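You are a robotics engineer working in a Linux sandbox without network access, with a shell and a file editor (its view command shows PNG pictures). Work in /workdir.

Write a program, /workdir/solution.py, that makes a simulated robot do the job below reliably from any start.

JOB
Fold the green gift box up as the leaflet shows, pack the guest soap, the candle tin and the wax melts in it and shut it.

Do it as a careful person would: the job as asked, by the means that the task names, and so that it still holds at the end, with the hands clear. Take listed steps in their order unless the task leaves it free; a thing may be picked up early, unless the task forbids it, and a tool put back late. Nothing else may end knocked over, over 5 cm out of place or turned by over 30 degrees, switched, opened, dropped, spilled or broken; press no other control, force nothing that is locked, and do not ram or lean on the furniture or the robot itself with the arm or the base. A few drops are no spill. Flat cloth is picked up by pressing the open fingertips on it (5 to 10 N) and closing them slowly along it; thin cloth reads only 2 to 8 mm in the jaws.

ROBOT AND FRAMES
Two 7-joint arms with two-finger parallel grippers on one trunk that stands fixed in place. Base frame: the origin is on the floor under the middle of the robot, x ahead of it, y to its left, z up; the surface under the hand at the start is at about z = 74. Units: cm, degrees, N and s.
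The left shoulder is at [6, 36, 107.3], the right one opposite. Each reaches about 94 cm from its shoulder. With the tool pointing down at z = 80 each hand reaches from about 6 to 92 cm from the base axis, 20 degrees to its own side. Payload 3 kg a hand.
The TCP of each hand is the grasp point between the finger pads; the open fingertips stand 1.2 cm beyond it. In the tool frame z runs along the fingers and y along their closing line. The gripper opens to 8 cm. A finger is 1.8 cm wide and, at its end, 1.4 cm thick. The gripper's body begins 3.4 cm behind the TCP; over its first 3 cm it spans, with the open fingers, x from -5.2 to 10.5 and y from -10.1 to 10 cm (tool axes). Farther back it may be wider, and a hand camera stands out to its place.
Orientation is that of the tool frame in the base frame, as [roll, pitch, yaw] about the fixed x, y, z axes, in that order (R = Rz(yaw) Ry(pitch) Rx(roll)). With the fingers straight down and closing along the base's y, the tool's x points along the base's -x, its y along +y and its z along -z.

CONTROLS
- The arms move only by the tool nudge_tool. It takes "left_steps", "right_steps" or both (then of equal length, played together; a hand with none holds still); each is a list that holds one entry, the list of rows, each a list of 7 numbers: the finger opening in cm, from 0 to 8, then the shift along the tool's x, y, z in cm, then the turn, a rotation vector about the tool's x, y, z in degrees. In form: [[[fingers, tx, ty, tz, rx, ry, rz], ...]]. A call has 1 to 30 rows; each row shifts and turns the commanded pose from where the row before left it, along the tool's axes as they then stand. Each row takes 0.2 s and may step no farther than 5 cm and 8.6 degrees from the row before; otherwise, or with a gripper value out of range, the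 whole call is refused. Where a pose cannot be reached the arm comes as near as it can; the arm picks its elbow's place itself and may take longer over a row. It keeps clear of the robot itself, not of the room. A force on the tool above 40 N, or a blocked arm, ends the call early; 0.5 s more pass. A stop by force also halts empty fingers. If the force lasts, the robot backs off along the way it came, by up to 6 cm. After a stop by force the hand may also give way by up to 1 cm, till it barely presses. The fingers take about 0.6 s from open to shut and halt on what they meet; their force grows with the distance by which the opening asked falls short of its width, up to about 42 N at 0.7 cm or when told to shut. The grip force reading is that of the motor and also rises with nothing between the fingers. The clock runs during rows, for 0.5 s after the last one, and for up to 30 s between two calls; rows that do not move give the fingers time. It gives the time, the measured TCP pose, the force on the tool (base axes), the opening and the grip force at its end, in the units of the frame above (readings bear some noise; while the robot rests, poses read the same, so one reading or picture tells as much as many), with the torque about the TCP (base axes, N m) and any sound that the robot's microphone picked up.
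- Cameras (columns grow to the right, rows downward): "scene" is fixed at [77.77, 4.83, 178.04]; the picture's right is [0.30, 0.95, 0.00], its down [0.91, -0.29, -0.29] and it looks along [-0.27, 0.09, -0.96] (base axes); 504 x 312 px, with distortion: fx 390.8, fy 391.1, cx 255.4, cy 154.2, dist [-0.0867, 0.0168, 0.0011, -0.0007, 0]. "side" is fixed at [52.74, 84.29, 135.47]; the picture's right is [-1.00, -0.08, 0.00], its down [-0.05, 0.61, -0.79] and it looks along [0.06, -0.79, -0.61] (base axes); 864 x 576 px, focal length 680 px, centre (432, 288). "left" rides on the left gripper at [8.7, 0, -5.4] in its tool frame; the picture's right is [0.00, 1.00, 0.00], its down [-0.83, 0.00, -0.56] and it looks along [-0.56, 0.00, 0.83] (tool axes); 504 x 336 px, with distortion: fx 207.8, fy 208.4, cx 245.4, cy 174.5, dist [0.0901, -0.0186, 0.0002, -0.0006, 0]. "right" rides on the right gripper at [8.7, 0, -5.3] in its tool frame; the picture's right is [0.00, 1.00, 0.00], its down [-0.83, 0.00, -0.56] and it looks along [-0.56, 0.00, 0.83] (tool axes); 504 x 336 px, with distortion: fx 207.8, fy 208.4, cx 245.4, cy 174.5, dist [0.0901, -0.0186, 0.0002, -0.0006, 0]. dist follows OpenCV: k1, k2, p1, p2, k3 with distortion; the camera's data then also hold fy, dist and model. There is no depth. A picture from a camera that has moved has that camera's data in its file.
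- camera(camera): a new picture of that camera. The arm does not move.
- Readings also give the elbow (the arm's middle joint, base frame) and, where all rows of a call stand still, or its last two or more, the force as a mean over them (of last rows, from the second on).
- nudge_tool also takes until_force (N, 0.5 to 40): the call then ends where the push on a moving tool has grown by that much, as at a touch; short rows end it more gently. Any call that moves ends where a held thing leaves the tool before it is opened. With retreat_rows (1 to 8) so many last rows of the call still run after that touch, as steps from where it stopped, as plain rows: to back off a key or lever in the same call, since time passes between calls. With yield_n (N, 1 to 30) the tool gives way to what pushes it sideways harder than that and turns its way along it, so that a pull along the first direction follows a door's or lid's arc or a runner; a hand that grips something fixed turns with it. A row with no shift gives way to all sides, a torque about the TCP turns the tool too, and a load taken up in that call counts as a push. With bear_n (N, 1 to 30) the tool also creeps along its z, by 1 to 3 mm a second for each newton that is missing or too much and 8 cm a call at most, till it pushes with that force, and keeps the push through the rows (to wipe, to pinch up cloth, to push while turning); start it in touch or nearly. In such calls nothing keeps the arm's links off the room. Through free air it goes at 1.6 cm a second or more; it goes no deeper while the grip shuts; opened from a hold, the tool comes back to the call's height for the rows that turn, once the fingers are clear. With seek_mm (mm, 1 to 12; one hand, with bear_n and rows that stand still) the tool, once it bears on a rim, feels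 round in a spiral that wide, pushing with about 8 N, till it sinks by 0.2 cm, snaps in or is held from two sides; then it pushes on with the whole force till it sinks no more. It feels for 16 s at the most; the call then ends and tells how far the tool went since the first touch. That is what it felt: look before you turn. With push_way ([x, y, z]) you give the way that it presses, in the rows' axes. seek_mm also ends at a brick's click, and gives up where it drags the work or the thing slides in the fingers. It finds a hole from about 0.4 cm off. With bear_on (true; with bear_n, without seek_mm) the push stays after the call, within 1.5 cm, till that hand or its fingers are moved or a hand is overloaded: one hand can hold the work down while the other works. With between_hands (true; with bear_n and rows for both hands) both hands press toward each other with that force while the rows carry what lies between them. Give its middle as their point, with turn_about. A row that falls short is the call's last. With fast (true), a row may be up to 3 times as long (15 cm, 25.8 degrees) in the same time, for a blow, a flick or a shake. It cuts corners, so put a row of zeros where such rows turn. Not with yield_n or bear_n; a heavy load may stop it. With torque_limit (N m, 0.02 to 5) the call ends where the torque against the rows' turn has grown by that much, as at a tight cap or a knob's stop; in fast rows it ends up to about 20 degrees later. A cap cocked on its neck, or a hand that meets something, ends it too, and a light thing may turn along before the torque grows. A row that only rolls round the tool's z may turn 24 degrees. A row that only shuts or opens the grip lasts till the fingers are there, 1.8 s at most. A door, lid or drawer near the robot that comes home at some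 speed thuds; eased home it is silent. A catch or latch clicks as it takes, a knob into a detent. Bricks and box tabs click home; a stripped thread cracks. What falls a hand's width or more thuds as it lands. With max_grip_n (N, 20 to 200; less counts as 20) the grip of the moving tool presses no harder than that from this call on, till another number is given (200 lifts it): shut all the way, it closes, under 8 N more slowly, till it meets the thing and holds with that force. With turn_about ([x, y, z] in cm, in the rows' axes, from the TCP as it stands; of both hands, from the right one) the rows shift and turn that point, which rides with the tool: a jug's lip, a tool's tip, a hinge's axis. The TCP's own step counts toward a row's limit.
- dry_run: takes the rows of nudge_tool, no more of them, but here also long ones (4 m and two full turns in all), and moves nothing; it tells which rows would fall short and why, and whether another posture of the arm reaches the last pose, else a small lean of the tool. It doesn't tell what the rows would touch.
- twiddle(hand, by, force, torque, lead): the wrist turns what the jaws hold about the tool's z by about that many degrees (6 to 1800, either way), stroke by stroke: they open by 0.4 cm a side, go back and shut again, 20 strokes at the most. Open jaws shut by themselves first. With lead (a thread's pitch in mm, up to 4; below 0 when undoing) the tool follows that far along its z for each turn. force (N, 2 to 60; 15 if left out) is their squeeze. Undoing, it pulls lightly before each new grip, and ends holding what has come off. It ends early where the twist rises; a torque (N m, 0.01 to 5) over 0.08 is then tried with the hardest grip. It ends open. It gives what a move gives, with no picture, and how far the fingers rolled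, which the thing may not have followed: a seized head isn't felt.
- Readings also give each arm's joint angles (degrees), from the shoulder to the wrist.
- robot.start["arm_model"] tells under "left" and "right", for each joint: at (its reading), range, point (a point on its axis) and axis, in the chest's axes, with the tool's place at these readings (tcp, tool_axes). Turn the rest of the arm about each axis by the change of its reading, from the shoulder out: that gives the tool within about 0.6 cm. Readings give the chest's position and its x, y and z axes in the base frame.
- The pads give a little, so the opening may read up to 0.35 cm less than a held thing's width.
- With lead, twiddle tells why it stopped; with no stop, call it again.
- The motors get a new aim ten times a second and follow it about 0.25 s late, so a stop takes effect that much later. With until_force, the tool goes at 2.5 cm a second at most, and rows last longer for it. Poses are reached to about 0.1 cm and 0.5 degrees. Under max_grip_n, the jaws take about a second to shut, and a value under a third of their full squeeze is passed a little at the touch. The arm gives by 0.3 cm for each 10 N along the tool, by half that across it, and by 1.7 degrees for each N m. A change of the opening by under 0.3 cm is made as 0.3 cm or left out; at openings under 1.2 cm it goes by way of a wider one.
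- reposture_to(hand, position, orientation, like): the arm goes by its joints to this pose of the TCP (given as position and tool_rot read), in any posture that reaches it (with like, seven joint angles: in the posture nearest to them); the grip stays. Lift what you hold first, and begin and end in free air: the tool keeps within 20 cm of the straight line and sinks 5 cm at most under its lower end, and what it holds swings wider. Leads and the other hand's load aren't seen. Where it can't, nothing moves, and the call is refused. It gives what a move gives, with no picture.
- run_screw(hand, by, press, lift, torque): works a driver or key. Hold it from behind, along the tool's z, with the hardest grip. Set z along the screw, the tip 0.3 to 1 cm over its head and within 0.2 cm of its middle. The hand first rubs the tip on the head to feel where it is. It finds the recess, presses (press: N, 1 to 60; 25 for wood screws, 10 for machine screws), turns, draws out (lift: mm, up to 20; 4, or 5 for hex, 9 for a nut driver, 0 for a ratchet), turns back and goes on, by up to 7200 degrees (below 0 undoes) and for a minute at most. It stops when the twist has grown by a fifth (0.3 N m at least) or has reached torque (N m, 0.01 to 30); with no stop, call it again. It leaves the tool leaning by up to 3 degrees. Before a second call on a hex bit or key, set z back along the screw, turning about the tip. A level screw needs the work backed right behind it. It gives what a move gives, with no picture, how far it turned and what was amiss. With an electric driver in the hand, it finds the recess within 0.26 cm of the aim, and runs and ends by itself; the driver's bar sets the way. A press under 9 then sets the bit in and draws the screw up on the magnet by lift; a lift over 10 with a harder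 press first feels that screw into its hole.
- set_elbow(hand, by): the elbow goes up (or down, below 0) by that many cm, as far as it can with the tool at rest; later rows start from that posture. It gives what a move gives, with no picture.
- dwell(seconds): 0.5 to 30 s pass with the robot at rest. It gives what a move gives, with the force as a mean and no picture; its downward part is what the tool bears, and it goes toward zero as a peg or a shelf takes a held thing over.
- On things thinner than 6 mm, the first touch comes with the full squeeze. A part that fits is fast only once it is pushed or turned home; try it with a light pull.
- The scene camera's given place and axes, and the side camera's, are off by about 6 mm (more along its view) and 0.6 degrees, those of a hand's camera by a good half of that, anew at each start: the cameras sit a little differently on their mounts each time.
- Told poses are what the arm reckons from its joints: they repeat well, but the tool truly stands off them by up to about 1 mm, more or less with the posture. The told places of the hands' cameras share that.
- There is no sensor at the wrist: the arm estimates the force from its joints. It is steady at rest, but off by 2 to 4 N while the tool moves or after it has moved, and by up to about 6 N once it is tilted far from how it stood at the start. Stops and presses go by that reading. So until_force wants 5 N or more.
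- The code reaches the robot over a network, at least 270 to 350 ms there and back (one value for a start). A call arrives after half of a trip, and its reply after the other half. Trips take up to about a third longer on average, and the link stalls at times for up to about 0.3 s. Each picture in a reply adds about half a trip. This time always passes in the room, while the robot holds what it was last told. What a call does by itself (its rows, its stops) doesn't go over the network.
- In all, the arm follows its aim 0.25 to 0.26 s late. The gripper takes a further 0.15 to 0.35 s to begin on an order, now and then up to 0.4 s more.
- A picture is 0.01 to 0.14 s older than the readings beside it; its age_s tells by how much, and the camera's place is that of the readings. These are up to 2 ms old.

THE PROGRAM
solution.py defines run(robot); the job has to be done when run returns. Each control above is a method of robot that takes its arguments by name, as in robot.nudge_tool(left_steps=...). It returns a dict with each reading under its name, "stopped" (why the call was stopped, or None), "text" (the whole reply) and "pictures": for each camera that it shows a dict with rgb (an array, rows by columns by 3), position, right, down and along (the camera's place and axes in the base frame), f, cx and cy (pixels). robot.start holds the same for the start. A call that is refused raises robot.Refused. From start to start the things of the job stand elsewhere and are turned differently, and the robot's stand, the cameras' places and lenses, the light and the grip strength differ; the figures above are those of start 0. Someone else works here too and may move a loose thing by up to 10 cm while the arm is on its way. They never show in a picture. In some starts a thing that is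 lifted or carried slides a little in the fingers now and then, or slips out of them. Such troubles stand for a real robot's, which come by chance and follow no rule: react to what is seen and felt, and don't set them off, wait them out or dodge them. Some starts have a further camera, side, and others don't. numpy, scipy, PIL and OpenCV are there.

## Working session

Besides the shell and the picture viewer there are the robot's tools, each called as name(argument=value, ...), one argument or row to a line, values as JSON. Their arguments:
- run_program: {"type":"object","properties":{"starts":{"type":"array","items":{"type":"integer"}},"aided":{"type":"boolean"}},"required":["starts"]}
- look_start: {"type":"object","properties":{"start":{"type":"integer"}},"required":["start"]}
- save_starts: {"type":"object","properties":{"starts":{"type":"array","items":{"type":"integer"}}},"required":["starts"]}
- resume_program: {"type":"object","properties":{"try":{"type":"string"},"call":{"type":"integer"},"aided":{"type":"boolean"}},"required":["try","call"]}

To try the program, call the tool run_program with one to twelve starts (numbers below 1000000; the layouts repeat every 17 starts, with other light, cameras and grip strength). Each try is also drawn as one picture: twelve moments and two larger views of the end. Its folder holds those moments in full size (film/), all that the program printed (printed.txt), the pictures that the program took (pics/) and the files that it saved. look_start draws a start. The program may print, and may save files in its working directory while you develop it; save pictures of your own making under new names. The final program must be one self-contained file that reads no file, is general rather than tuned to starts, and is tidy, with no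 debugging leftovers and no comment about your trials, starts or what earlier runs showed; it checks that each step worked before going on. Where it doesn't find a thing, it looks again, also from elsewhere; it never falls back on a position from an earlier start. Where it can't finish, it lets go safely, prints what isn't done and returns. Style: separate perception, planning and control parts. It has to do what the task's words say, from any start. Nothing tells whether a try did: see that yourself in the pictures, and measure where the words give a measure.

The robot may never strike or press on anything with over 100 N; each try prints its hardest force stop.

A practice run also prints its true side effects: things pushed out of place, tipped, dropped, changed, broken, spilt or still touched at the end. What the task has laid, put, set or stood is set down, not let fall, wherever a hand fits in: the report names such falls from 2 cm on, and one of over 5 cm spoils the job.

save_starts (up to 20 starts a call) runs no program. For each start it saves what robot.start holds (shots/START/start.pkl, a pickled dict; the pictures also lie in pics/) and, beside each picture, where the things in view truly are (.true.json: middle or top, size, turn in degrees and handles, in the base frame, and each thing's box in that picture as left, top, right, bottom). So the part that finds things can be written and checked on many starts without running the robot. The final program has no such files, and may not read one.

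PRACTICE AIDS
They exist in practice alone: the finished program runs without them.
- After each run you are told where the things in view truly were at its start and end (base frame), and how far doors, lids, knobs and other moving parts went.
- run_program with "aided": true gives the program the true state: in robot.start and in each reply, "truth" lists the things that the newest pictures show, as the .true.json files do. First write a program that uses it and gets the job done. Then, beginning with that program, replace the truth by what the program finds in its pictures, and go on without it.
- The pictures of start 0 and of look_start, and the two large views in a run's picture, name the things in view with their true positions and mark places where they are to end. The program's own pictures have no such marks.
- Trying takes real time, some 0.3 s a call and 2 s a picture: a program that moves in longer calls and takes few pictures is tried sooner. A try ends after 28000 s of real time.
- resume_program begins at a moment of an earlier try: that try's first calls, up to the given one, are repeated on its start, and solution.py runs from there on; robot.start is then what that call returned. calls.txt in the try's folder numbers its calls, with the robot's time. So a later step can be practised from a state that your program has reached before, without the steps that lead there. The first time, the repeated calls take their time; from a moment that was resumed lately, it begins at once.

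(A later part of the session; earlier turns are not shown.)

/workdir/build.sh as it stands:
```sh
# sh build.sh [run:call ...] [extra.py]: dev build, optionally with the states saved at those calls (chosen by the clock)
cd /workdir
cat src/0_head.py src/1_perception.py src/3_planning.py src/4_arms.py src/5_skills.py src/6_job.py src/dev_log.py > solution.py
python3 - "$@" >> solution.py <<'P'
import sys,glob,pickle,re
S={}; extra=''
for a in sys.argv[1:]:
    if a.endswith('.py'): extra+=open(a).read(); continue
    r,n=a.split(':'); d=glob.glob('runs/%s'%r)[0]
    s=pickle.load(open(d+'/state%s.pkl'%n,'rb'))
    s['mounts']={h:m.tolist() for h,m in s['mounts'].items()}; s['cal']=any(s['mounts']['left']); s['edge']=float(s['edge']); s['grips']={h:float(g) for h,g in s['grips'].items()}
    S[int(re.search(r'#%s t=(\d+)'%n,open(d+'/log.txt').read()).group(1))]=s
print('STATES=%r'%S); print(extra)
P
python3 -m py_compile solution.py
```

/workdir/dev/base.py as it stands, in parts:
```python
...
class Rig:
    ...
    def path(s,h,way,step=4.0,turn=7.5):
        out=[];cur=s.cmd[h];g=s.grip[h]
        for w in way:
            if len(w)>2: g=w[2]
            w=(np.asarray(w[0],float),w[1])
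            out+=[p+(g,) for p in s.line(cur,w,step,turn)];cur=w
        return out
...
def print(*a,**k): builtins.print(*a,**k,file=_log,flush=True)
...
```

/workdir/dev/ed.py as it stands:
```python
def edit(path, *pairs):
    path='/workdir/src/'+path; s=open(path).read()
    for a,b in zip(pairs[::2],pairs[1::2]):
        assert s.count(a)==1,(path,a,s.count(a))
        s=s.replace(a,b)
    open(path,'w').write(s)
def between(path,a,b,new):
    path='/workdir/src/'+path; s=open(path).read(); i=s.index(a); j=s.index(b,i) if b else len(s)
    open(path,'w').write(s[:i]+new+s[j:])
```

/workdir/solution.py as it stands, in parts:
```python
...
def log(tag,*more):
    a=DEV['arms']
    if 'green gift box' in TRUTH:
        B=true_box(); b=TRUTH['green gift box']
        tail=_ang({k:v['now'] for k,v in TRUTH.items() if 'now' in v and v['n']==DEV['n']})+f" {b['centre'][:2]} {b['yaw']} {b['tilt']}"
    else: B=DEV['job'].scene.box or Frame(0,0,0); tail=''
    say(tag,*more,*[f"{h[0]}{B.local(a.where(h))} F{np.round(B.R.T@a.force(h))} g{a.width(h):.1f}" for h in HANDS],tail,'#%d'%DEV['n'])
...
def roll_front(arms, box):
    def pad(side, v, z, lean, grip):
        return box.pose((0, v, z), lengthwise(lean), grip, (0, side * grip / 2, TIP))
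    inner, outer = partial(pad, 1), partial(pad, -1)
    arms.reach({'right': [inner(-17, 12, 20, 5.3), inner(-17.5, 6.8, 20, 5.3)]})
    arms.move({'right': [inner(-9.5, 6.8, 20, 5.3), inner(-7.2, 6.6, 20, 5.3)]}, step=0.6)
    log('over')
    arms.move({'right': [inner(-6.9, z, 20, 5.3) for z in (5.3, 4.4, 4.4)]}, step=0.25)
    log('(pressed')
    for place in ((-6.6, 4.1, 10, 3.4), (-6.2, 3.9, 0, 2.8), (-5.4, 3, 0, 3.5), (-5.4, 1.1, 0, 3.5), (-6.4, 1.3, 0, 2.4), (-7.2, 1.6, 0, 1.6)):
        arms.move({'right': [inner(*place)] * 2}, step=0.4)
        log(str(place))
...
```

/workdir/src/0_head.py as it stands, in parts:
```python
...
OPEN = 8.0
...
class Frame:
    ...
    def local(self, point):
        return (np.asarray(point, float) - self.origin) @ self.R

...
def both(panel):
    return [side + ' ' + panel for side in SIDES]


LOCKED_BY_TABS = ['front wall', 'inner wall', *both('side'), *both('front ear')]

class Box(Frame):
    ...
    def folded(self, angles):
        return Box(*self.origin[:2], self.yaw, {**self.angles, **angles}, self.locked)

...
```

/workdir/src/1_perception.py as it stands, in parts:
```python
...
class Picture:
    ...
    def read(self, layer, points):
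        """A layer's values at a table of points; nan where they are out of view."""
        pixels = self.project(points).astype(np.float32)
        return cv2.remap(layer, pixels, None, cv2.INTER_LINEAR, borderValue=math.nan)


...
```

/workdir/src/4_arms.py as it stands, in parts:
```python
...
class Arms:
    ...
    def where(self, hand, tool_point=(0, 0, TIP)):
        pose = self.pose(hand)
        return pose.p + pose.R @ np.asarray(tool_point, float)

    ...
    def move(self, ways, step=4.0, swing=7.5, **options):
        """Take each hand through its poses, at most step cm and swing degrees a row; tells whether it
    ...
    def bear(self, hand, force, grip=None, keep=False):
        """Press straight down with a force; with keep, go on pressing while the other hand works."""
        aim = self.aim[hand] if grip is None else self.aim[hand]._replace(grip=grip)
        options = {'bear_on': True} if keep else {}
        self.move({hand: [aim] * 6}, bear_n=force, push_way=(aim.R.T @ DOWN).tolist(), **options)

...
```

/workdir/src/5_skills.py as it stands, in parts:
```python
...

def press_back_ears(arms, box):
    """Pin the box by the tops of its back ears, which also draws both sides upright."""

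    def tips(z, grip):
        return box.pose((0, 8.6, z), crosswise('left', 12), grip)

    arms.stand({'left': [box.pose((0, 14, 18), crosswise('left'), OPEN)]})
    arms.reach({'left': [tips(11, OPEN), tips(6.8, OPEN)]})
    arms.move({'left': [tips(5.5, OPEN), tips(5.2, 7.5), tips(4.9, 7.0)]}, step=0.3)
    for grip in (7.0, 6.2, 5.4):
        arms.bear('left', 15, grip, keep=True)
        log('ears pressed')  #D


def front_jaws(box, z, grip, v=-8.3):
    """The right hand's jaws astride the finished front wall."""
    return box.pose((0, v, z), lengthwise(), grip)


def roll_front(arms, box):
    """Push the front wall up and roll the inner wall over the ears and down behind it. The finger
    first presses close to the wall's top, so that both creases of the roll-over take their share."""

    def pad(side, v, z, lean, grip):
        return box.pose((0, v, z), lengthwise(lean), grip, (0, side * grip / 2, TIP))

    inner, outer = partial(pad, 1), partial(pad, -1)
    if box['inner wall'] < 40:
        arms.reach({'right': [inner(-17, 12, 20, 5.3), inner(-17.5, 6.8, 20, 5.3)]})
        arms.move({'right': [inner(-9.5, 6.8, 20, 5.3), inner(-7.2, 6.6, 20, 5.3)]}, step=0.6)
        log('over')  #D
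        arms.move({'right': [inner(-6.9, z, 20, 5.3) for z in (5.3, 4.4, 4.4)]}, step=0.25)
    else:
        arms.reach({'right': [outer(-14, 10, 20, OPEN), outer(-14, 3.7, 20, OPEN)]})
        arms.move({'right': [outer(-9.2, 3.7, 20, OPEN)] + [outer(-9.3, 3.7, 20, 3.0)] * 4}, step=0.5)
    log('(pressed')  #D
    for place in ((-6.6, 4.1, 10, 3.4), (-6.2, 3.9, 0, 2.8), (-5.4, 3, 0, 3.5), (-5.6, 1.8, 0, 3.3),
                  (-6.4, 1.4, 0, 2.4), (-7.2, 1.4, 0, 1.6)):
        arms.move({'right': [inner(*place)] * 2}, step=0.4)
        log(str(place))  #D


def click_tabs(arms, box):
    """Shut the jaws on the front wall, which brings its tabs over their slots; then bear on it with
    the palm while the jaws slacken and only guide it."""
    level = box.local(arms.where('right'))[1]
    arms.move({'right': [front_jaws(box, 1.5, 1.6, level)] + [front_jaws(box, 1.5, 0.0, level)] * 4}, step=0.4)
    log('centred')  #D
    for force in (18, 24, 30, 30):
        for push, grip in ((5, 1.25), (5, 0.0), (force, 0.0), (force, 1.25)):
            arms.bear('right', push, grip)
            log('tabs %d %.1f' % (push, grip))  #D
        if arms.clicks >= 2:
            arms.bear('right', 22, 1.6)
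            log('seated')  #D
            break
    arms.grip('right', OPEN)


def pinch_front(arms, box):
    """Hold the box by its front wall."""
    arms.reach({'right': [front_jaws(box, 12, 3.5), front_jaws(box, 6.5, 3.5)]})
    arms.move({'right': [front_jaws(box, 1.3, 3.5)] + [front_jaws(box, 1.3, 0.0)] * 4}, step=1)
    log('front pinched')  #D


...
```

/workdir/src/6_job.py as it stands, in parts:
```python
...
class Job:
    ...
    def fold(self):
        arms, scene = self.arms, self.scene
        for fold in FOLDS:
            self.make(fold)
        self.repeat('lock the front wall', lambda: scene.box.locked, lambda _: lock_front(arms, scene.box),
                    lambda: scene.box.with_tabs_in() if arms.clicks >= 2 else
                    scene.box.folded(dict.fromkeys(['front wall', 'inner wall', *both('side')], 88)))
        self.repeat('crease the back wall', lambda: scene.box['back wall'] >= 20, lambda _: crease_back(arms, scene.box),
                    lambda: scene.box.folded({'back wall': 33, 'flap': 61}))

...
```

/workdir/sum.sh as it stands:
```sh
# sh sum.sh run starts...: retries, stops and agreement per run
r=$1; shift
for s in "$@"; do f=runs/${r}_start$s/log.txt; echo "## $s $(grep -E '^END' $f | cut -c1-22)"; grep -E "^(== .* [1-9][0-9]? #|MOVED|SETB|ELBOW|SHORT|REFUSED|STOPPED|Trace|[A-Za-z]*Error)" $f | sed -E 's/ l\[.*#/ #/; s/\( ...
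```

```bash
cd /workdir && cat dev/ed.py && python3 - <<'E'
import sys; sys.path.insert(0,'dev')
from ed import *
f='src/5_skills.py'
edit(f,"""(-5.4, 3, 0, 3.5), (-5.6, 1.8, 0, 3.3),
                  (-6.4, 1.4, 0, 2.4), (-7.2, 1.4, 0, 1.6)):""","""(-5.4, 3, 0, 3.5), (-5.4, 1.1, 0, 3.5),
                  (-6.4, 1.3, 0, 2.4), (-7.2, 1.6, 0, 1.6)):""")
edit(f,'''    """Push the front wall up and roll the inner wall over the ears and down behind it. The finger
    first presses close to the wall's top, so that both creases of the roll-over take their share."""''',
'''    """Push the front wall up and roll the inner wall over the ears and down behind it. The finger
    first presses close to the wall's top, so that both creases of the roll-over take their share,
    and rises as it closes, so that the tabs do not dig into the floor."""''')
between(f,"    level = box.local(arms.where('right'))[1]\n","def pinch_front",'''    level = box.local(arms.where('right'))[1]
    arms.move({'right': [front_jaws(box, 1.6, 1.6, level)] + [front_jaws(box, 1.8, 0.0, level)] * 4}, step=0.4)
    log('centred')  #D
    for force in (18, 24, 30, 30):
        for push, grip in [(5, 1.25), (5, 0.0)] + [(force, 0.0), (force, 1.25)] * 2:
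            if arms.clicks < TABS:
                arms.bear('right', push, grip)
                log('tabs %d %.1f' % (push, grip))  #D
    arms.bear('right', 28, 1.6)
    log('seated')  #D
    arms.grip('right', OPEN)


''')
edit(f,"""    press_back_ears(arms, box)
    roll_front""","""    if box['front wall'] < 80:
        arms.clicks = 0
    press_back_ears(arms, box)
    roll_front""")
edit('src/0_head.py',"LOCKED_BY_TABS = [","TABS = 2\nLOCKED_BY_TABS = [")
edit('src/6_job.py',"if arms.clicks >= 2 else\n                    scene.box.folded(dict.fromkeys(['front wall', 'inner wall', *both('side')], 88)))","if arms.clicks >= TABS else\n                    scene.box.folded(dict.fromkeys(['front wall', 'inner wall', *both('side')], 88)), tries=5)")
E
sed -n '/^def click_tabs/,/^def crease_flap/p' src/5_skills.py
cat > final.sh <<'E'
# sh final.sh: the final program, without the development lines
cd /workdir
cat src/0_head.py src/1_perception.py src/3_planning.py src/4_arms.py src/5_skills.py src/6_job.py | grep -v '#D$' | sed 's/ as why:$/:/' > solution.py
python3 -m py_compile solution.py && python3 dev/lint.py solution.py
E
cat > dev/lint.py <<'E'
import ast,sys,builtins,re,collections
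src=open(sys.argv[1]).read(); tree=ast.parse(src)
stores=set(); loads=collections.Counter(); attrs=collections.Counter(); defs=[]
for n in ast.walk(tree):
    if isinstance(n,ast.Name): (loads.update([n.id]) if isinstance(n.ctx,ast.Load) else stores.add(n.id))
    elif isinstance(n,ast.Attribute): attrs[n.attr]+=1
    elif isinstance(n,(ast.FunctionDef,ast.ClassDef)): stores.add(n.name); defs.append(n.name)
    elif isinstance(n,ast.arg): stores.add(n.arg)
    elif isinstance(n,ast.alias): stores.add((n.asname or n.name).split('.')[0])
    elif isinstance(n,ast.ExceptHandler) and n.name: stores.add(n.name)
print('undefined:',[k for k in loads if k not in stores and not hasattr(builtins,k)])
print('unused:',[k for k in stores if k not in loads and k not in attrs and not k.startswith('_')])
print('long lines:',[(i+1,len(l)) for i,l in enumerate(src.splitlines()) if len(l)>120], 'lines',len(src.splitlines()))
E
sh final.sh
```

```text
def edit(path, *pairs):
    path='/workdir/src/'+path; s=open(path).read()
    for a,b in zip(pairs[::2],pairs[1::2]):
        assert s.count(a)==1,(path,a,s.count(a))
        s=s.replace(a,b)
    open(path,'w').write(s)
def between(path,a,b,new):
    path='/workdir/src/'+path; s=open(path).read(); i=s.index(a); j=s.index(b,i) if b else len(s)
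    open(path,'w').write(s[:i]+new+s[j:])
def click_tabs(arms, box):
    """Shut the jaws on the front wall, which brings its tabs over their slots; then bear on it with
    the palm while the jaws slacken and only guide it."""
    level = box.local(arms.where('right'))[1]
    arms.move({'right': [front_jaws(box, 1.5, 1.6, level)] + [front_jaws(box, 1.5, 0.0, level)] * 4}, step=0.4)
    log('centred')  #D
    for force in (18, 24, 30, 30):
        for push, grip in ((5, 1.25), (5, 0.0), (force, 0.0), (force, 1.25)):
            arms.bear('right', push, grip)
            log('tabs %d %.1f' % (push, grip))  #D
        if arms.clicks >= 2:
            arms.bear('right', 22, 1.6)
            log('seated')  #D
            break
    arms.grip('right', OPEN)


def pinch_front(arms, box):
    """Hold the box by its front wall."""
    arms.reach({'right': [front_jaws(box, 12, 3.5), front_jaws(box, 6.5, 3.5)]})
    arms.move({'right': [front_jaws(box, 1.3, 3.5)] + [front_jaws(box, 1.3, 0.0)] * 4}, step=1)
    log('front pinched')  #D


def lock_front(arms, box):
    """Stand the front wall up, roll it over the ears and click its two tabs home."""
    press_back_ears(arms, box)
    roll_front(arms, box)
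    arms.lift(8, 'left')
    click_tabs(arms, box)


def crease_flap(arms, box, angle):
undefined: []
unused: ['run']
long lines: [(511, 125), (613, 122), (1548, 125), (1661, 121), (1735, 127)] lines 1763Traceback (most recent call last):
  File "<stdin>", line 4, in <module>
  File "/workdir/dev/ed.py", line 2, in edit
    path='/workdir/src/'+path; s=open(path).read()
                                 ~~~~^^^^^^
FileNotFoundError: [Errno 2] No such file or directory: '/workdir/src/src/5_skills.py'
```

```bash
cd /workdir && python3 - <<'E'
import sys; sys.path.insert(0,'dev')
from ed import *
f='5_skills.py'
edit(f,"""(-5.4, 3, 0, 3.5), (-5.6, 1.8, 0, 3.3),
                  (-6.4, 1.4, 0, 2.4), (-7.2, 1.4, 0, 1.6)):""","""(-5.4, 3, 0, 3.5), (-5.4, 1.1, 0, 3.5),
                  (-6.4, 1.3, 0, 2.4), (-7.2, 1.6, 0, 1.6)):""")
edit(f,'''    first presses close to the wall's top, so that both creases of the roll-over take their share."""''',
'''    first presses close to the wall's top, so that both creases of the roll-over take their share,
    and rises as it closes, so that the tabs do not dig into the floor."""''')
between(f,"    level = box.local(arms.where('right'))[1]\n","def pinch_front",'''    level = box.local(arms.where('right'))[1]
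    arms.move({'right': [front_jaws(box, 1.6, 1.6, level)] + [front_jaws(box, 1.8, 0.0, level)] * 4}, step=0.4)
    log('centred')  #D
    for force in (18, 24, 30, 30):
        for push, grip in [(5, 1.25), (5, 0.0)] + [(force, 0.0), (force, 1.25)] * 2:
            if arms.clicks < TABS:
                arms.bear('right', push, grip)
                log('tabs %d %.1f' % (push, grip))  #D
    arms.bear('right', 28, 1.6)
    log('seated')  #D
    arms.grip('right', OPEN)


''')
edit(f,"""    press_back_ears(arms, box)
    roll_front""","""    if box['front wall'] < 80:
        arms.clicks = 0
    press_back_ears(arms, box)
    roll_front""")
edit('0_head.py',"LOCKED_BY_TABS = [","TABS = 2\nLOCKED_BY_TABS = [")
edit('6_job.py',"if arms.clicks >= 2 else\n                    scene.box.folded(dict.fromkeys(['front wall', 'inner wall', *both('side')], 88)))","if arms.clicks >= TABS else\n                    scene.box.folded(dict.fromkeys(['front wall', 'inner wall', *both('side')], 88)), tries=5)")
E
sh final.sh; awk 'length>120{print FILENAME":"FNR": "$0}' src/[0-6]*.py | grep -v '#D'; sh build.sh
```

```text
undefined: []
unused: ['run']
long lines: [(512, 125), (614, 122), (1551, 125), (1664, 121), (1738, 127)] lines 1766
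src/1_perception.py:288:             inside, outside = (picture.read(picture.warmth, rim + way * (0.15 + step / 2) * out + shifts) for way in (-1, 1))
src/3_planning.py:87:         return self._placed([(x, y, -5) for x in (-4, 4) for y in (-11.5, -6, 6, 11.5)] + [(12, 0, -6), (-6.5, 0, -6)], z)
src/6_job.py:99:         for x, y, axes in [(near, -22, looking(10)), (66, -26, looking(0)), (near, -36, looking(10)), (58, -12, looking(0))]:
src/6_job.py:214:         self.repeat('crease the back wall', lambda: scene.box['back wall'] >= 20, lambda _: crease_back(arms, scene.box),
src/6_job.py:288:                 carry(arms, name, [arms.aim['right']._replace(p=np.r_[arms.aim['right'].p[:2], route[-1].p[2]])] + route[::-1])
```

run_program(
  starts=[3,9,1,6,7,13],
  aided=true,
)

```text
start 3: the program ran to its end; ended at 816 s after 371 calls; force stops 0; side effects: none; picture: runs/102_start3/film.png
truly, at the start (base frame, cm): green gift box middle [65.1, 7.7, 74.1], turned -12.0 degrees; guest soap middle [53.3, -17.6, 75.1], turned -57.0 degrees; green gift box inside top [65.1, 7.8, 74.3], turned -12.0 degrees; candle tin middle [53.4, -33.8, 75.1], turned 172.0 degrees; wax melts middle [63.9, -21.4, 75.0], turned -1.0 degrees; green gift box left back ear middle [57.1, 20.8, 74.1], turned to 0.0 degrees (shut 90.0, open 0.0); green gift box left side middle [54.7, 9.9, 74.1], turned to -0.0 degrees (shut 90.0, open 0.0); green gift box back wall middle [67.5, 18.6, 74.1], turned to -0.0 degrees (shut 90.0, open 0.0); green gift box left lid wing middle [60.4, 31.4, 74.1], turned to 0.0 degrees (shut 90.0, open 0.0); green gift box lid middle [69.8, 29.0, 74.1], turned to 0.0 degrees (shut 90.0, open 0.0); green gift box left front ear middle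 [52.3, -1.1, 74.1], turned to -0.0 degrees (shut 90.0, open 0.0); green gift box right back ear middle [77.9, 16.3, 74.1], turned to 0.0 degrees (shut 90.0, open 0.0); green gift box front wall middle [62.7, -3.3, 74.1], turned to -0.0 degrees (shut 90.0, open 0.0); green gift box right side middle [75.5, 5.4, 74.1], turned to -0.0 degrees (shut 90.0, open 0.0); green gift box inner wall middle [61.5, -8.8, 74.1], turned to 0.0 degrees (shut 90.0, open 0.0); green gift box wall top middle [62.1, -6.0, 74.1], turned to -0.0 degrees (shut 90.0, open 0.0)
truly, at the end (base frame, cm): green gift box middle [59.3, 5.6, 74.1], turned 2.0 degrees; guest soap middle [61.7, 8.8, 75.4], turned -88.0 degrees; green gift box inside top [59.3, 5.8, 74.3], turned 2.0 degrees; candle tin middle [55.4, 8.1, 75.4], turned 84.0 degrees; wax melts middle [59.5, 1.8, 75.3], turned -88.0 degrees; green gift box wall top middle [59.6, -2.7, 79.2], turned to 87.9 degrees (shut 90.0, open 0.0); green gift box right front ear middle [64.8, -2.5, 76.7], turned to 89.6 degrees (shut 90.0, open 0.0); green gift box lid flap middle [59.5, -1.9, 76.9], turned to 86.7 degrees (shut 90.0, open 0.0); green gift box front wall middle [59.6, -3.1, 76.7], turned to 89.4 degrees (shut 90.0, open 0.0); green gift box inner wall middle [59.6, -2.4, 76.7], turned to 91.3 degrees (shut 90.0, open 0.0); green gift box lid middle [59.3, 6.3, 79.1], turned to 93.0 degrees (shut 90.0, open 0.0); green gift box left front ear middle [54.3, -2.9, 76.7], turned to 89.6 degrees (shut 90.0, open 0.0); green gift box right lid wing middle [67.0, 6.3, 77.1], turned to 89.9 degrees (shut 90.0, open 0.0); green gift box right side middle [67.5, 5.9, 76.7], turned to 89.3 degrees (shut 90.0, open 0.0); green gift box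 left lid wing middle [51.5, 5.7, 77.1], turned to 89.2 degrees (shut 90.0, open 0.0); green gift box left side middle [51.1, 5.3, 76.7], turned to 89.3 degrees (shut 90.0, open 0.0)
truly, parts that move: green gift box left back ear turns from 90 (shut) to 0 (open) degrees: 0 at the start, -5 to 167.1 on the way, 89.4 at the end; green gift box left side turns from 90 (shut) to 0 (open) degrees: -0 at the start, -0 to 138.8 on the way, 89.3 at the end; green gift box back wall turns from 90 (shut) to 0 (open) degrees: -0 at the start, -0.7 to 90.5 on the way, 87.5 at the end; green gift box left lid wing turns from 90 (shut) to 0 (open) degrees: 0 at the start, 0 to 163 on the way, 89.2 at the end; green gift box lid turns from 90 (shut) to 0 (open) degrees: 0 at the start, -0.9 to 93 on the way, 93 at the end; green gift box left front ear turns from 90 (shut) to 0 (open) degrees: -0 at the start, -4.9 to 167.1 on the way, 89.6 at the end; green gift box right back ear turns from 90 (shut) to 0 (open) degrees: 0 at the start, -15.2 to 167.1 on the way, 89.5 at the end; green gift box front wall turns from 90 (shut) to 0 (open) degrees: -0 at the start, -0.1 to 90.6 on the way, 89.4 at the end
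The box is folded, packed and shut.

start 9: the program ran to its end; ended at 850 s after 380 calls; force stops 0; side effects: none; picture: runs/102_start9/film.png
truly, at the start (base frame, cm): green gift box middle [66.3, 14.7, 74.1], turned 2.0 degrees; guest soap middle [59.3, -25.4, 75.1], turned 88.0 degrees; green gift box inside top [66.3, 14.9, 74.3], turned 2.0 degrees; candle tin middle [70.5, -18.2, 75.1], turned -165.0 degrees; wax melts middle [66.9, -28.1, 75.0], turned -27.0 degrees; green gift box left side middle [55.6, 14.4, 74.1], turned to 0.0 degrees (shut 90.0, open 0.0); green gift box left back ear middle [55.3, 25.5, 74.1], turned to 0.0 degrees (shut 90.0, open 0.0); green gift box left front ear middle [56.0, 3.1, 74.1], turned to -0.0 degrees (shut 90.0, open 0.0); green gift box back wall middle [66.0, 25.9, 74.1], turned to -0.0 degrees (shut 90.0, open 0.0); green gift box front wall middle [66.6, 3.5, 74.1], turned to -0.0 degrees (shut 90.0, open 0.0); green gift box wall top middle [66.7, 0.7, 74.1], turned to -0.0 degrees (shut 90.0, open 0.0); green gift box left lid wing middle [56.0, 36.6, 74.1], turned to 0.0 degrees (shut 90.0, open 0.0); green gift box inner wall middle [66.8, -2.1, 74.1], turned to 0.0 degrees (shut 90.0, open 0.0); green gift box right side middle [77.0, 15.0, 74.1], turned to 0.0 degrees (shut 90.0, open 0.0); green gift box lid middle [65.7, 36.5, 74.1], turned to 0.0 degrees (shut 90.0, open 0.0); green gift box right back ear middle [76.6, 26.1, 74.1], turned to 0.0 degrees (shut 90.0, open 0.0)
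truly, at the end (base frame, cm): green gift box middle [63.7, 6.4, 74.1], turned 3.0 degrees; guest soap middle [65.9, 10.1, 75.4], turned 93.0 degrees; green gift box inside top [63.6, 6.6, 74.3], turned 3.0 degrees; candle tin middle [60.0, 8.7, 75.4], turned 123.0 degrees; wax melts middle [64.1, 2.8, 75.3], turned -87.0 degrees; green gift box wall top middle [64.1, -1.9, 79.2], turned to 88.5 degrees (shut 90.0, open 0.0); green gift box right front ear middle [69.4, -1.6, 76.7], turned to 89.6 degrees (shut 90.0, open 0.0); green gift box lid flap middle [64.1, -1.1, 77.1], turned to 87.2 degrees (shut 90.0, open 0.0); green gift box front wall middle [64.2, -2.2, 76.7], turned to 89.4 degrees (shut 90.0, open 0.0); green gift box inner wall middle [64.1, -1.5, 76.7], turned to 90.7 degrees (shut 90.0, open 0.0); green gift box lid middle [63.6, 7.1, 79.2], turned to 92.4 degrees (shut 90.0, open 0.0); green gift box left front ear middle [58.9, -2.2, 76.7], turned to 89.6 degrees (shut 90.0, open 0.0); green gift box right lid wing middle [71.3, 7.3, 77.2], turned to 90.2 degrees (shut 90.0, open 0.0); green gift box right side middle [71.8, 6.9, 76.7], turned to 89.2 degrees (shut 90.0, open 0.0); green gift box left lid wing middle [55.9, 6.4, 77.2], turned to 88.3 degrees (shut 90.0, open 0.0); green gift box left side middle [55.5, 6.0, 76.7], turned to 89.2 degrees (shut 90.0, open 0.0)
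truly, parts that move: green gift box left side turns from 90 (shut) to 0 (open) degrees: 0 at the start, 0 to 140.3 on the way, 89.2 at the end; green gift box left back ear turns from 90 (shut) to 0 (open) degrees: 0 at the start, -7.2 to 167.7 on the way, 89.5 at the end; green gift box left front ear turns from 90 (shut) to 0 (open) degrees: -0 at the start, -7.1 to 166.9 on the way, 89.6 at the end; green gift box back wall turns from 90 (shut) to 0 (open) degrees: -0 at the start, -0.1 to 90.5 on the way, 87.5 at the end; green gift box front wall turns from 90 (shut) to 0 (open) degrees: -0 at the start, -0.1 to 90.6 on the way, 89.4 at the end; green gift box wall top turns from 90 (shut) to 0 (open) degrees: -0 at the start, -0 to 96.1 on the way, 88.5 at the end; green gift box left lid wing turns from 90 (shut) to 0 (open) degrees: 0 at the start, 0 to 160.1 on the way, 88.3 at the end; green gift box inner wall turns from 90 (shut) to 0 (open) degrees: 0 at the start, 0 to 108.8 on the way, 90.7 at the end
The box is folded, packed and shut.

start 1: the program ran to its end; ended at 943 s after 437 calls; force stops 0; side effects: none; picture: runs/102_start1/film.png
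truly, at the start (base frame, cm): green gift box middle [57.3, 4.2, 74.1], turned -13.0 degrees; guest soap middle [42.4, -15.7, 75.1], turned 46.0 degrees; green gift box inside top [57.3, 4.3, 74.3], turned -13.0 degrees; candle tin middle [71.3, -14.5, 75.1], turned -150.0 degrees; wax melts middle [74.8, -27.8, 75.0], turned -30.0 degrees; green gift box back wall middle [59.9, 15.0, 74.1], turned to -0.0 degrees (shut 90.0, open 0.0); green gift box left back ear middle [49.5, 17.4, 74.1], turned to 0.0 degrees (shut 90.0, open 0.0); green gift box inner wall middle [53.4, -12.2, 74.1], turned to 0.0 degrees (shut 90.0, open 0.0); green gift box lid middle [62.3, 25.4, 74.1], turned to 0.0 degrees (shut 90.0, open 0.0); green gift box left side middle [46.9, 6.6, 74.1], turned to 0.0 degrees (shut 90.0, open 0.0); green gift box left lid wing middle [53.0, 27.9, 74.1], turned to 0.0 degrees (shut 90.0, open 0.0); green gift box wall top middle [54.1, -9.5, 74.1], turned to -0.0 degrees (shut 90.0, open 0.0); green gift box right back ear middle [70.2, 12.5, 74.1], turned to 0.0 degrees (shut 90.0, open 0.0); green gift box front wall middle [54.7, -6.7, 74.1], turned to -0.0 degrees (shut 90.0, open 0.0); green gift box right lid wing middle [71.8, 23.5, 74.1], turned to 0.0 degrees (shut 90.0, open 0.0); green gift box left front ear middle [44.3, -4.3, 74.1], turned to -0.0 degrees (shut 90.0, open 0.0)
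truly, at the end (base frame, cm): green gift box middle [53.3, 4.7, 74.1], turned -1.0 degrees; guest soap middle [55.7, 7.8, 75.4], turned 89.0 degrees; green gift box inside top [53.3, 4.8, 74.3], turned -1.0 degrees; candle tin middle [49.8, 7.2, 75.4], turned -64.0 degrees; wax melts middle [53.2, 0.7, 75.3], turned -92.0 degrees; green gift box wall top middle [53.2, -3.7, 79.2], turned to 88.6 degrees (shut 90.0, open 0.0); green gift box right front ear middle [58.4, -3.8, 76.7], turned to 89.6 degrees (shut 90.0, open 0.0); green gift box lid flap middle [53.2, -2.9, 77.0], turned to 86.7 degrees (shut 90.0, open 0.0); green gift box front wall middle [53.2, -4.0, 76.7], turned to 89.4 degrees (shut 90.0, open 0.0); green gift box inner wall middle [53.2, -3.3, 76.7], turned to 90.6 degrees (shut 90.0, open 0.0); green gift box lid middle [53.3, 5.4, 79.1], turned to 93.0 degrees (shut 90.0, open 0.0); green gift box left front ear middle [47.9, -3.6, 76.7], turned to 89.6 degrees (shut 90.0, open 0.0); green gift box right lid wing middle [61.0, 4.9, 77.1], turned to 89.1 degrees (shut 90.0, open 0.0); green gift box right side middle [61.5, 4.5, 76.7], turned to 89.3 degrees (shut 90.0, open 0.0); green gift box left lid wing middle [45.6, 5.2, 77.1], turned to 89.0 degrees (shut 90.0, open 0.0); green gift box left side middle [45.1, 4.8, 76.7], turned to 89.3 degrees (shut 90.0, open 0.0)
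truly, parts that move: green gift box back wall turns from 90 (shut) to 0 (open) degrees: -0 at the start, -0.4 to 90.5 on the way, 87.5 at the end; green gift box left back ear turns from 90 (shut) to 0 (open) degrees: 0 at the start, -9.9 to 167.5 on the way, 89.5 at the end; green gift box inner wall turns from 90 (shut) to 0 (open) degrees: 0 at the start, 0 to 107.4 on the way, 90.6 at the end; green gift box lid turns from 90 (shut) to 0 (open) degrees: 0 at the start, -0.9 to 93 on the way, 93 at the end; green gift box left side turns from 90 (shut) to 0 (open) degrees: 0 at the start, 0 to 141.6 on the way, 89.3 at the end; green gift box left lid wing turns from 90 (shut) to 0 (open) degrees: 0 at the start, 0 to 163.3 on the way, 89 at the end; green gift box wall top turns from 90 (shut) to 0 (open) degrees: -0 at the start, -0 to 97.1 on the way, 88.6 at the end; green gift box right back ear turns from 90 (shut) to 0 (open) degrees: 0 at the start, -17 to 166.9 on the way, 89.5 at the end
Setback: the guest soap is not squarely in the jaws
Setback: stopped in row 1 (right hand): the held thing left the tool; the commanded pose is now the measured one
The box is folded, packed and shut.

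start 6: the program ran to its end; ended at 842 s after 377 calls; force stops 0; side effects: none; picture: runs/102_start6/film.png
truly, at the start (base frame, cm): green gift box middle [58.0, -5.0, 74.1], turned -2.0 degrees; guest soap middle [44.0, -22.3, 75.1], turned -26.0 degrees; green gift box inside top [58.0, -4.8, 74.3], turned -2.0 degrees; candle tin middle [64.4, -35.8, 75.1], turned -15.0 degrees; wax melts middle [46.7, -32.6, 75.0], turned 111.0 degrees; green gift box back wall middle [58.5, 6.2, 74.1], turned to -0.0 degrees (shut 90.0, open 0.0); green gift box right back ear middle [69.1, 5.7, 74.1], turned to 0.0 degrees (shut 90.0, open 0.0); green gift box right side middle [68.7, -5.4, 74.1], turned to -0.0 degrees (shut 90.0, open 0.0); green gift box lid middle [58.9, 16.8, 74.1], turned to 0.0 degrees (shut 90.0, open 0.0); green gift box left back ear middle [47.8, 6.6, 74.1], turned to 0.0 degrees (shut 90.0, open 0.0); green gift box right lid wing middle [68.6, 16.7, 74.1], turned to 0.0 degrees (shut 90.0, open 0.0); green gift box left side middle [47.4, -4.5, 74.1], turned to -0.0 degrees (shut 90.0, open 0.0); green gift box left lid wing middle [49.3, 17.6, 74.1], turned to 0.0 degrees (shut 90.0, open 0.0); green gift box front wall middle [57.5, -16.2, 74.1], turned to -0.0 degrees (shut 90.0, open 0.0); gift box leaflet middle [89.5, 11.9, 87.3], turned -103.0 degrees; green gift box right front ear middle [68.2, -16.7, 74.1], turned to -0.0 degrees (shut 90.0, open 0.0)
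truly, at the end (base frame, cm): green gift box middle [52.3, 5.0, 74.1], turned 2.0 degrees; guest soap middle [54.6, 8.3, 75.4], turned -87.0 degrees; green gift box inside top [52.3, 5.2, 74.3], turned 2.0 degrees; candle tin middle [48.4, 7.4, 75.4], turned -103.0 degrees; wax melts middle [52.5, 1.1, 75.3], turned 92.0 degrees; green gift box wall top middle [52.7, -3.3, 79.2], turned to 88.5 degrees (shut 90.0, open 0.0); green gift box right front ear middle [57.9, -3.1, 76.7], turned to 89.6 degrees (shut 90.0, open 0.0); green gift box lid flap middle [52.6, -2.5, 77.0], turned to 87.0 degrees (shut 90.0, open 0.0); green gift box front wall middle [52.7, -3.7, 76.7], turned to 89.4 degrees (shut 90.0, open 0.0); green gift box inner wall middle [52.6, -2.9, 76.7], turned to 90.7 degrees (shut 90.0, open 0.0); green gift box lid middle [52.3, 5.7, 79.1], turned to 92.7 degrees (shut 90.0, open 0.0); green gift box left front ear middle [47.4, -3.5, 76.7], turned to 89.6 degrees (shut 90.0, open 0.0); green gift box right lid wing middle [60.0, 5.7, 77.2], turned to 90.5 degrees (shut 90.0, open 0.0); green gift box right side middle [60.5, 5.4, 76.7], turned to 89.3 degrees (shut 90.0, open 0.0); green gift box left lid wing middle [44.6, 5.1, 77.2], turned to 89.8 degrees (shut 90.0, open 0.0); green gift box left side middle [44.1, 4.7, 76.7], turned to 89.3 degrees (shut 90.0, open 0.0)
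truly, parts that move: green gift box back wall turns from 90 (shut) to 0 (open) degrees: -0 at the start, -0.7 to 90.5 on the way, 87.5 at the end; green gift box right back ear turns from 90 (shut) to 0 (open) degrees: 0 at the start, -19 to 167 on the way, 89.5 at the end; green gift box right side turns from 90 (shut) to 0 (open) degrees: -0 at the start, -0 to 145.9 on the way, 89.3 at the end; green gift box lid turns from 90 (shut) to 0 (open) degrees: 0 at the start, -1 to 92.7 on the way, 92.7 at the end; green gift box left back ear turns from 90 (shut) to 0 (open) degrees: 0 at the start, -10.5 to 167.1 on the way, 89.5 at the end; green gift box right lid wing turns from 90 (shut) to 0 (open) degrees: 0 at the start, 0 to 164.3 on the way, 90.5 at the end; green gift box left side turns from 90 (shut) to 0 (open) degrees: -0 at the start, -0 to 142.1 on the way, 89.3 at the end; green gift box left lid wing turns from 90 (shut) to 0 (open) degrees: 0 at the start, 0 to 163.6 on the way, 89.8 at the end
The box is folded, packed and shut.

start 7: the program ran to its end; ended at 847 s after 385 calls; force stops 0; side effects: none; picture: runs/102_start7/film.png
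truly, at the start (base frame, cm): green gift box middle [60.3, 12.1, 74.1], turned 7.0 degrees; guest soap middle [62.8, -20.6, 75.1], turned 101.0 degrees; green gift box inside top [60.3, 12.3, 74.3], turned 7.0 degrees; candle tin middle [75.5, -21.7, 75.1], turned 33.0 degrees; wax melts middle [78.4, -7.5, 75.0], turned -159.0 degrees; green gift box left back ear middle [48.4, 21.9, 74.1], turned to 0.0 degrees (shut 90.0, open 0.0); green gift box back wall middle [59.0, 23.2, 74.1], turned to -0.0 degrees (shut 90.0, open 0.0); green gift box left side middle [49.7, 10.9, 74.1], turned to -0.0 degrees (shut 90.0, open 0.0); green gift box left lid wing middle [48.1, 33.0, 74.1], turned to 0.0 degrees (shut 90.0, open 0.0); green gift box lid middle [57.7, 33.8, 74.1], turned to 0.0 degrees (shut 90.0, open 0.0); green gift box right back ear middle [69.6, 24.4, 74.1], turned to 0.0 degrees (shut 90.0, open 0.0); green gift box left front ear middle [51.0, -0.3, 74.1], turned to -0.0 degrees (shut 90.0, open 0.0); green gift box right side middle [70.9, 13.4, 74.1], turned to -0.0 degrees (shut 90.0, open 0.0); green gift box front wall middle [61.6, 1.0, 74.1], turned to -0.0 degrees (shut 90.0, open 0.0); green gift box inner wall middle [62.3, -4.6, 74.1], turned to 0.0 degrees (shut 90.0, open 0.0); green gift box right lid wing middle [67.3, 35.3, 74.1], turned to 0.0 degrees (shut 90.0, open 0.0)
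truly, at the end (base frame, cm): green gift box middle [55.7, 7.0, 74.1], turned 6.0 degrees; guest soap middle [57.8, 10.6, 75.4], turned 95.0 degrees; green gift box inside top [55.7, 7.1, 74.3], turned 6.0 degrees; candle tin middle [51.8, 9.1, 75.4], turned -51.0 degrees; wax melts middle [56.1, 3.3, 75.3], turned -84.0 degrees; green gift box wall top middle [56.5, -1.3, 79.2], turned to 88.4 degrees (shut 90.0, open 0.0); green gift box right front ear middle [61.8, -0.8, 76.7], turned to 89.6 degrees (shut 90.0, open 0.0); green gift box lid flap middle [56.5, -0.5, 77.0], turned to 87.0 degrees (shut 90.0, open 0.0); green gift box front wall middle [56.6, -1.7, 76.7], turned to 89.4 degrees (shut 90.0, open 0.0); green gift box inner wall middle [56.5, -1.0, 76.7], turned to 90.8 degrees (shut 90.0, open 0.0); green gift box lid middle [55.7, 7.7, 79.1], turned to 92.7 degrees (shut 90.0, open 0.0); green gift box left front ear middle [51.3, -1.8, 76.7], turned to 89.6 degrees (shut 90.0, open 0.0); green gift box right lid wing middle [63.4, 8.1, 77.2], turned to 90.1 degrees (shut 90.0, open 0.0); green gift box right side middle [63.9, 7.8, 76.7], turned to 89.3 degrees (shut 90.0, open 0.0); green gift box left lid wing middle [48.0, 6.6, 77.2], turned to 88.8 degrees (shut 90.0, open 0.0); green gift box left side middle [47.6, 6.2, 76.7], turned to 89.3 degrees (shut 90.0, open 0.0)
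truly, parts that move: green gift box left back ear turns from 90 (shut) to 0 (open) degrees: 0 at the start, -12.3 to 171.1 on the way, 89.4 at the end; green gift box back wall turns from 90 (shut) to 0 (open) degrees: -0 at the start, -0.7 to 90.5 on the way, 87.5 at the end; green gift box left side turns from 90 (shut) to 0 (open) degrees: -0 at the start, -0 to 142.9 on the way, 89.3 at the end; green gift box left lid wing turns from 90 (shut) to 0 (open) degrees: 0 at the start, 0 to 162.8 on the way, 88.8 at the end; green gift box lid turns from 90 (shut) to 0 (open) degrees: 0 at the start, -1.1 to 92.7 on the way, 92.7 at the end; green gift box right back ear turns from 90 (shut) to 0 (open) degrees: 0 at the start, -16.4 to 167.7 on the way, 89.5 at the end; green gift box left front ear turns from 90 (shut) to 0 (open) degrees: -0 at the start, -12.2 to 166.7 on the way, 89.6 at the end; green gift box right side turns from 90 (shut) to 0 (open) degrees: -0 at the start, -0 to 144.7 on the way, 89.3 at the end
The box is folded, packed and shut.

start 13: the program ran to its end; ended at 834 s after 381 calls; force stops 0; side effects: none; picture: runs/102_start13/film.png
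truly, at the start (base frame, cm): green gift box middle [46.4, 10.0, 74.1], turned -7.0 degrees; guest soap middle [43.7, -23.3, 75.1], turned 124.0 degrees; green gift box inside top [46.5, 10.1, 74.3], turned -7.0 degrees; candle tin middle [57.9, -13.5, 75.1], turned 131.0 degrees; wax melts middle [70.6, -15.6, 75.0], turned 172.0 degrees; green gift box back wall middle [47.8, 21.1, 74.1], turned to -0.0 degrees (shut 90.0, open 0.0); green gift box right back ear middle [58.4, 19.7, 74.1], turned to 0.0 degrees (shut 90.0, open 0.0); green gift box right side middle [57.0, 8.7, 74.1], turned to -0.0 degrees (shut 90.0, open 0.0); green gift box left back ear middle [37.3, 22.3, 74.1], turned to 0.0 degrees (shut 90.0, open 0.0); green gift box left side middle [35.9, 11.3, 74.1], turned to -0.0 degrees (shut 90.0, open 0.0); green gift box lid middle [49.1, 31.6, 74.1], turned to 0.0 degrees (shut 90.0, open 0.0); green gift box right lid wing middle [58.7, 30.8, 74.1], turned to 0.0 degrees (shut 90.0, open 0.0); green gift box front wall middle [45.1, -1.1, 74.1], turned to -0.0 degrees (shut 90.0, open 0.0); green gift box right front ear middle [55.6, -2.5, 74.1], turned to -0.0 degrees (shut 90.0, open 0.0); green gift box inner wall middle [44.4, -6.7, 74.1], turned to 0.0 degrees (shut 90.0, open 0.0); green gift box wall top middle [44.7, -3.9, 74.1], turned to -0.0 degrees (shut 90.0, open 0.0)
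truly, at the end (base frame, cm): green gift box middle [45.5, 3.3, 74.1], turned 0.0 degrees; guest soap middle [47.9, 6.4, 75.4], turned 90.0 degrees; green gift box inside top [45.5, 3.5, 74.3], turned 0.0 degrees; candle tin middle [41.9, 5.9, 75.4], turned -137.0 degrees; wax melts middle [45.5, -0.5, 75.3], turned 90.0 degrees; green gift box wall top middle [45.5, -5.1, 79.2], turned to 88.9 degrees (shut 90.0, open 0.0); green gift box right front ear middle [50.8, -5.1, 76.7], turned to 89.6 degrees (shut 90.0, open 0.0); green gift box lid flap middle [45.5, -4.2, 77.0], turned to 87.0 degrees (shut 90.0, open 0.0); green gift box front wall middle [45.5, -5.4, 76.7], turned to 89.4 degrees (shut 90.0, open 0.0); green gift box inner wall middle [45.5, -4.7, 76.7], turned to 90.3 degrees (shut 90.0, open 0.0); green gift box lid middle [45.5, 4.0, 79.1], turned to 92.7 degrees (shut 90.0, open 0.0); green gift box left front ear middle [40.2, -5.1, 76.7], turned to 89.6 degrees (shut 90.0, open 0.0); green gift box right lid wing middle [53.2, 3.7, 77.2], turned to 89.8 degrees (shut 90.0, open 0.0); green gift box right side middle [53.7, 3.3, 76.7], turned to 89.3 degrees (shut 90.0, open 0.0); green gift box left lid wing middle [37.8, 3.7, 77.2], turned to 89.1 degrees (shut 90.0, open 0.0); green gift box left side middle [37.3, 3.3, 76.7], turned to 89.3 degrees (shut 90.0, open 0.0)
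truly, parts that move: green gift box back wall turns from 90 (shut) to 0 (open) degrees: -0 at the start, -0.7 to 90.5 on the way, 87.5 at the end; green gift box right back ear turns from 90 (shut) to 0 (open) degrees: 0 at the start, -16.5 to 167.2 on the way, 89.5 at the end; green gift box right side turns from 90 (shut) to 0 (open) degrees: -0 at the start, -0 to 144.8 on the way, 89.3 at the end; green gift box left back ear turns from 90 (shut) to 0 (open) degrees: 0 at the start, -12.1 to 167.5 on the way, 89.5 at the end; green gift box left side turns from 90 (shut) to 0 (open) degrees: -0 at the start, -0 to 142.8 on the way, 89.3 at the end; green gift box lid turns from 90 (shut) to 0 (open) degrees: 0 at the start, -1 to 92.7 on the way, 92.7 at the end; green gift box right lid wing turns from 90 (shut) to 0 (open) degrees: 0 at the start, 0 to 163.9 on the way, 89.8 at the end; green gift box front wall turns from 90 (shut) to 0 (open) degrees: -0 at the start, -0 to 90.7 on the way, 89.4 at the end
The box is folded, packed and shut.
```

```bash
cd /workdir; sh sum.sh 102 3 9 1 6 7 13; ls v | head -50; ls dev
```

```text
## 3 END t=815 real=1008 l[
87 98 98 96 98 97 96 93 93 91 93 92 93 91 91 91 91 87 
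## 9 END t=849 real=1066 l[
== bring the blank within reach 1 #54 t=98
93 97 97 97 97 98 96 96 92 92 92 92 93 92 89 89 90 90 85 
## 1 END t=942 real=1135 l[
SETBACK the guest soap is not squarely in the jaws #305
SETBACK stopped in row 1 (right hand): the held thing left the tool; the commanded pose is now the measured  #350
== pack the box 3 #360 t=764
== pack the box 4 #383 t=816
82 98 98 96 98 96 97 95 92 94 92 93 92 93 91 91 91 92 92 92 89 
## 6 END t=841 real=1030 l[
== bring the blank within reach 1 #51 t=100
87 98 98 98 98 98 96 95 90 93 90 92 92 91 91 91 91 91 85 
## 7 END t=845 real=1046 l[
88 98 98 98 98 97 96 91 94 92 92 92 92 91 93 93 92 84 
## 13 END t=833 real=1045 l[
93 98 98 98 99 96 96 90 94 93 92 92 93 92 92 92 92 86 
a.png
allscene.png
b.png
c.png
d.png
ortho.png
P.py
S.py
base.py
chroma.py
clear.py
comp.py
e1.py
e10.py
e11.py
e12.py
e13.py
e14.py
e15.py
e16.py
e17.py
e2.py
e3.py
e4.py
e5.py
e6.py
e7.py
e8.py
e9.py
ed.py
guard.py
guard2.py
iksim.py
itemmos.py
kin.py
kinsim.py
lay.pkl
lay.py
leaf.py
lint.py
load.py
mos.py
orth17.py
pack.py
sk.py
t_box.py
t_col.py
t_ear.py
t_ear2.py
t_ear3.py
t_false.py
t_items.py
t_lay.py
t_near.py
t_place.py
t_place2.py
t_plan.py
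t_post.py
t_start.py
t_tin.py
t_tw.py
v_fit.py
v_items.py
v_pic.py
v_shut.py
x_click.py
x_ear.py
x_front.py
x_roll.py
```

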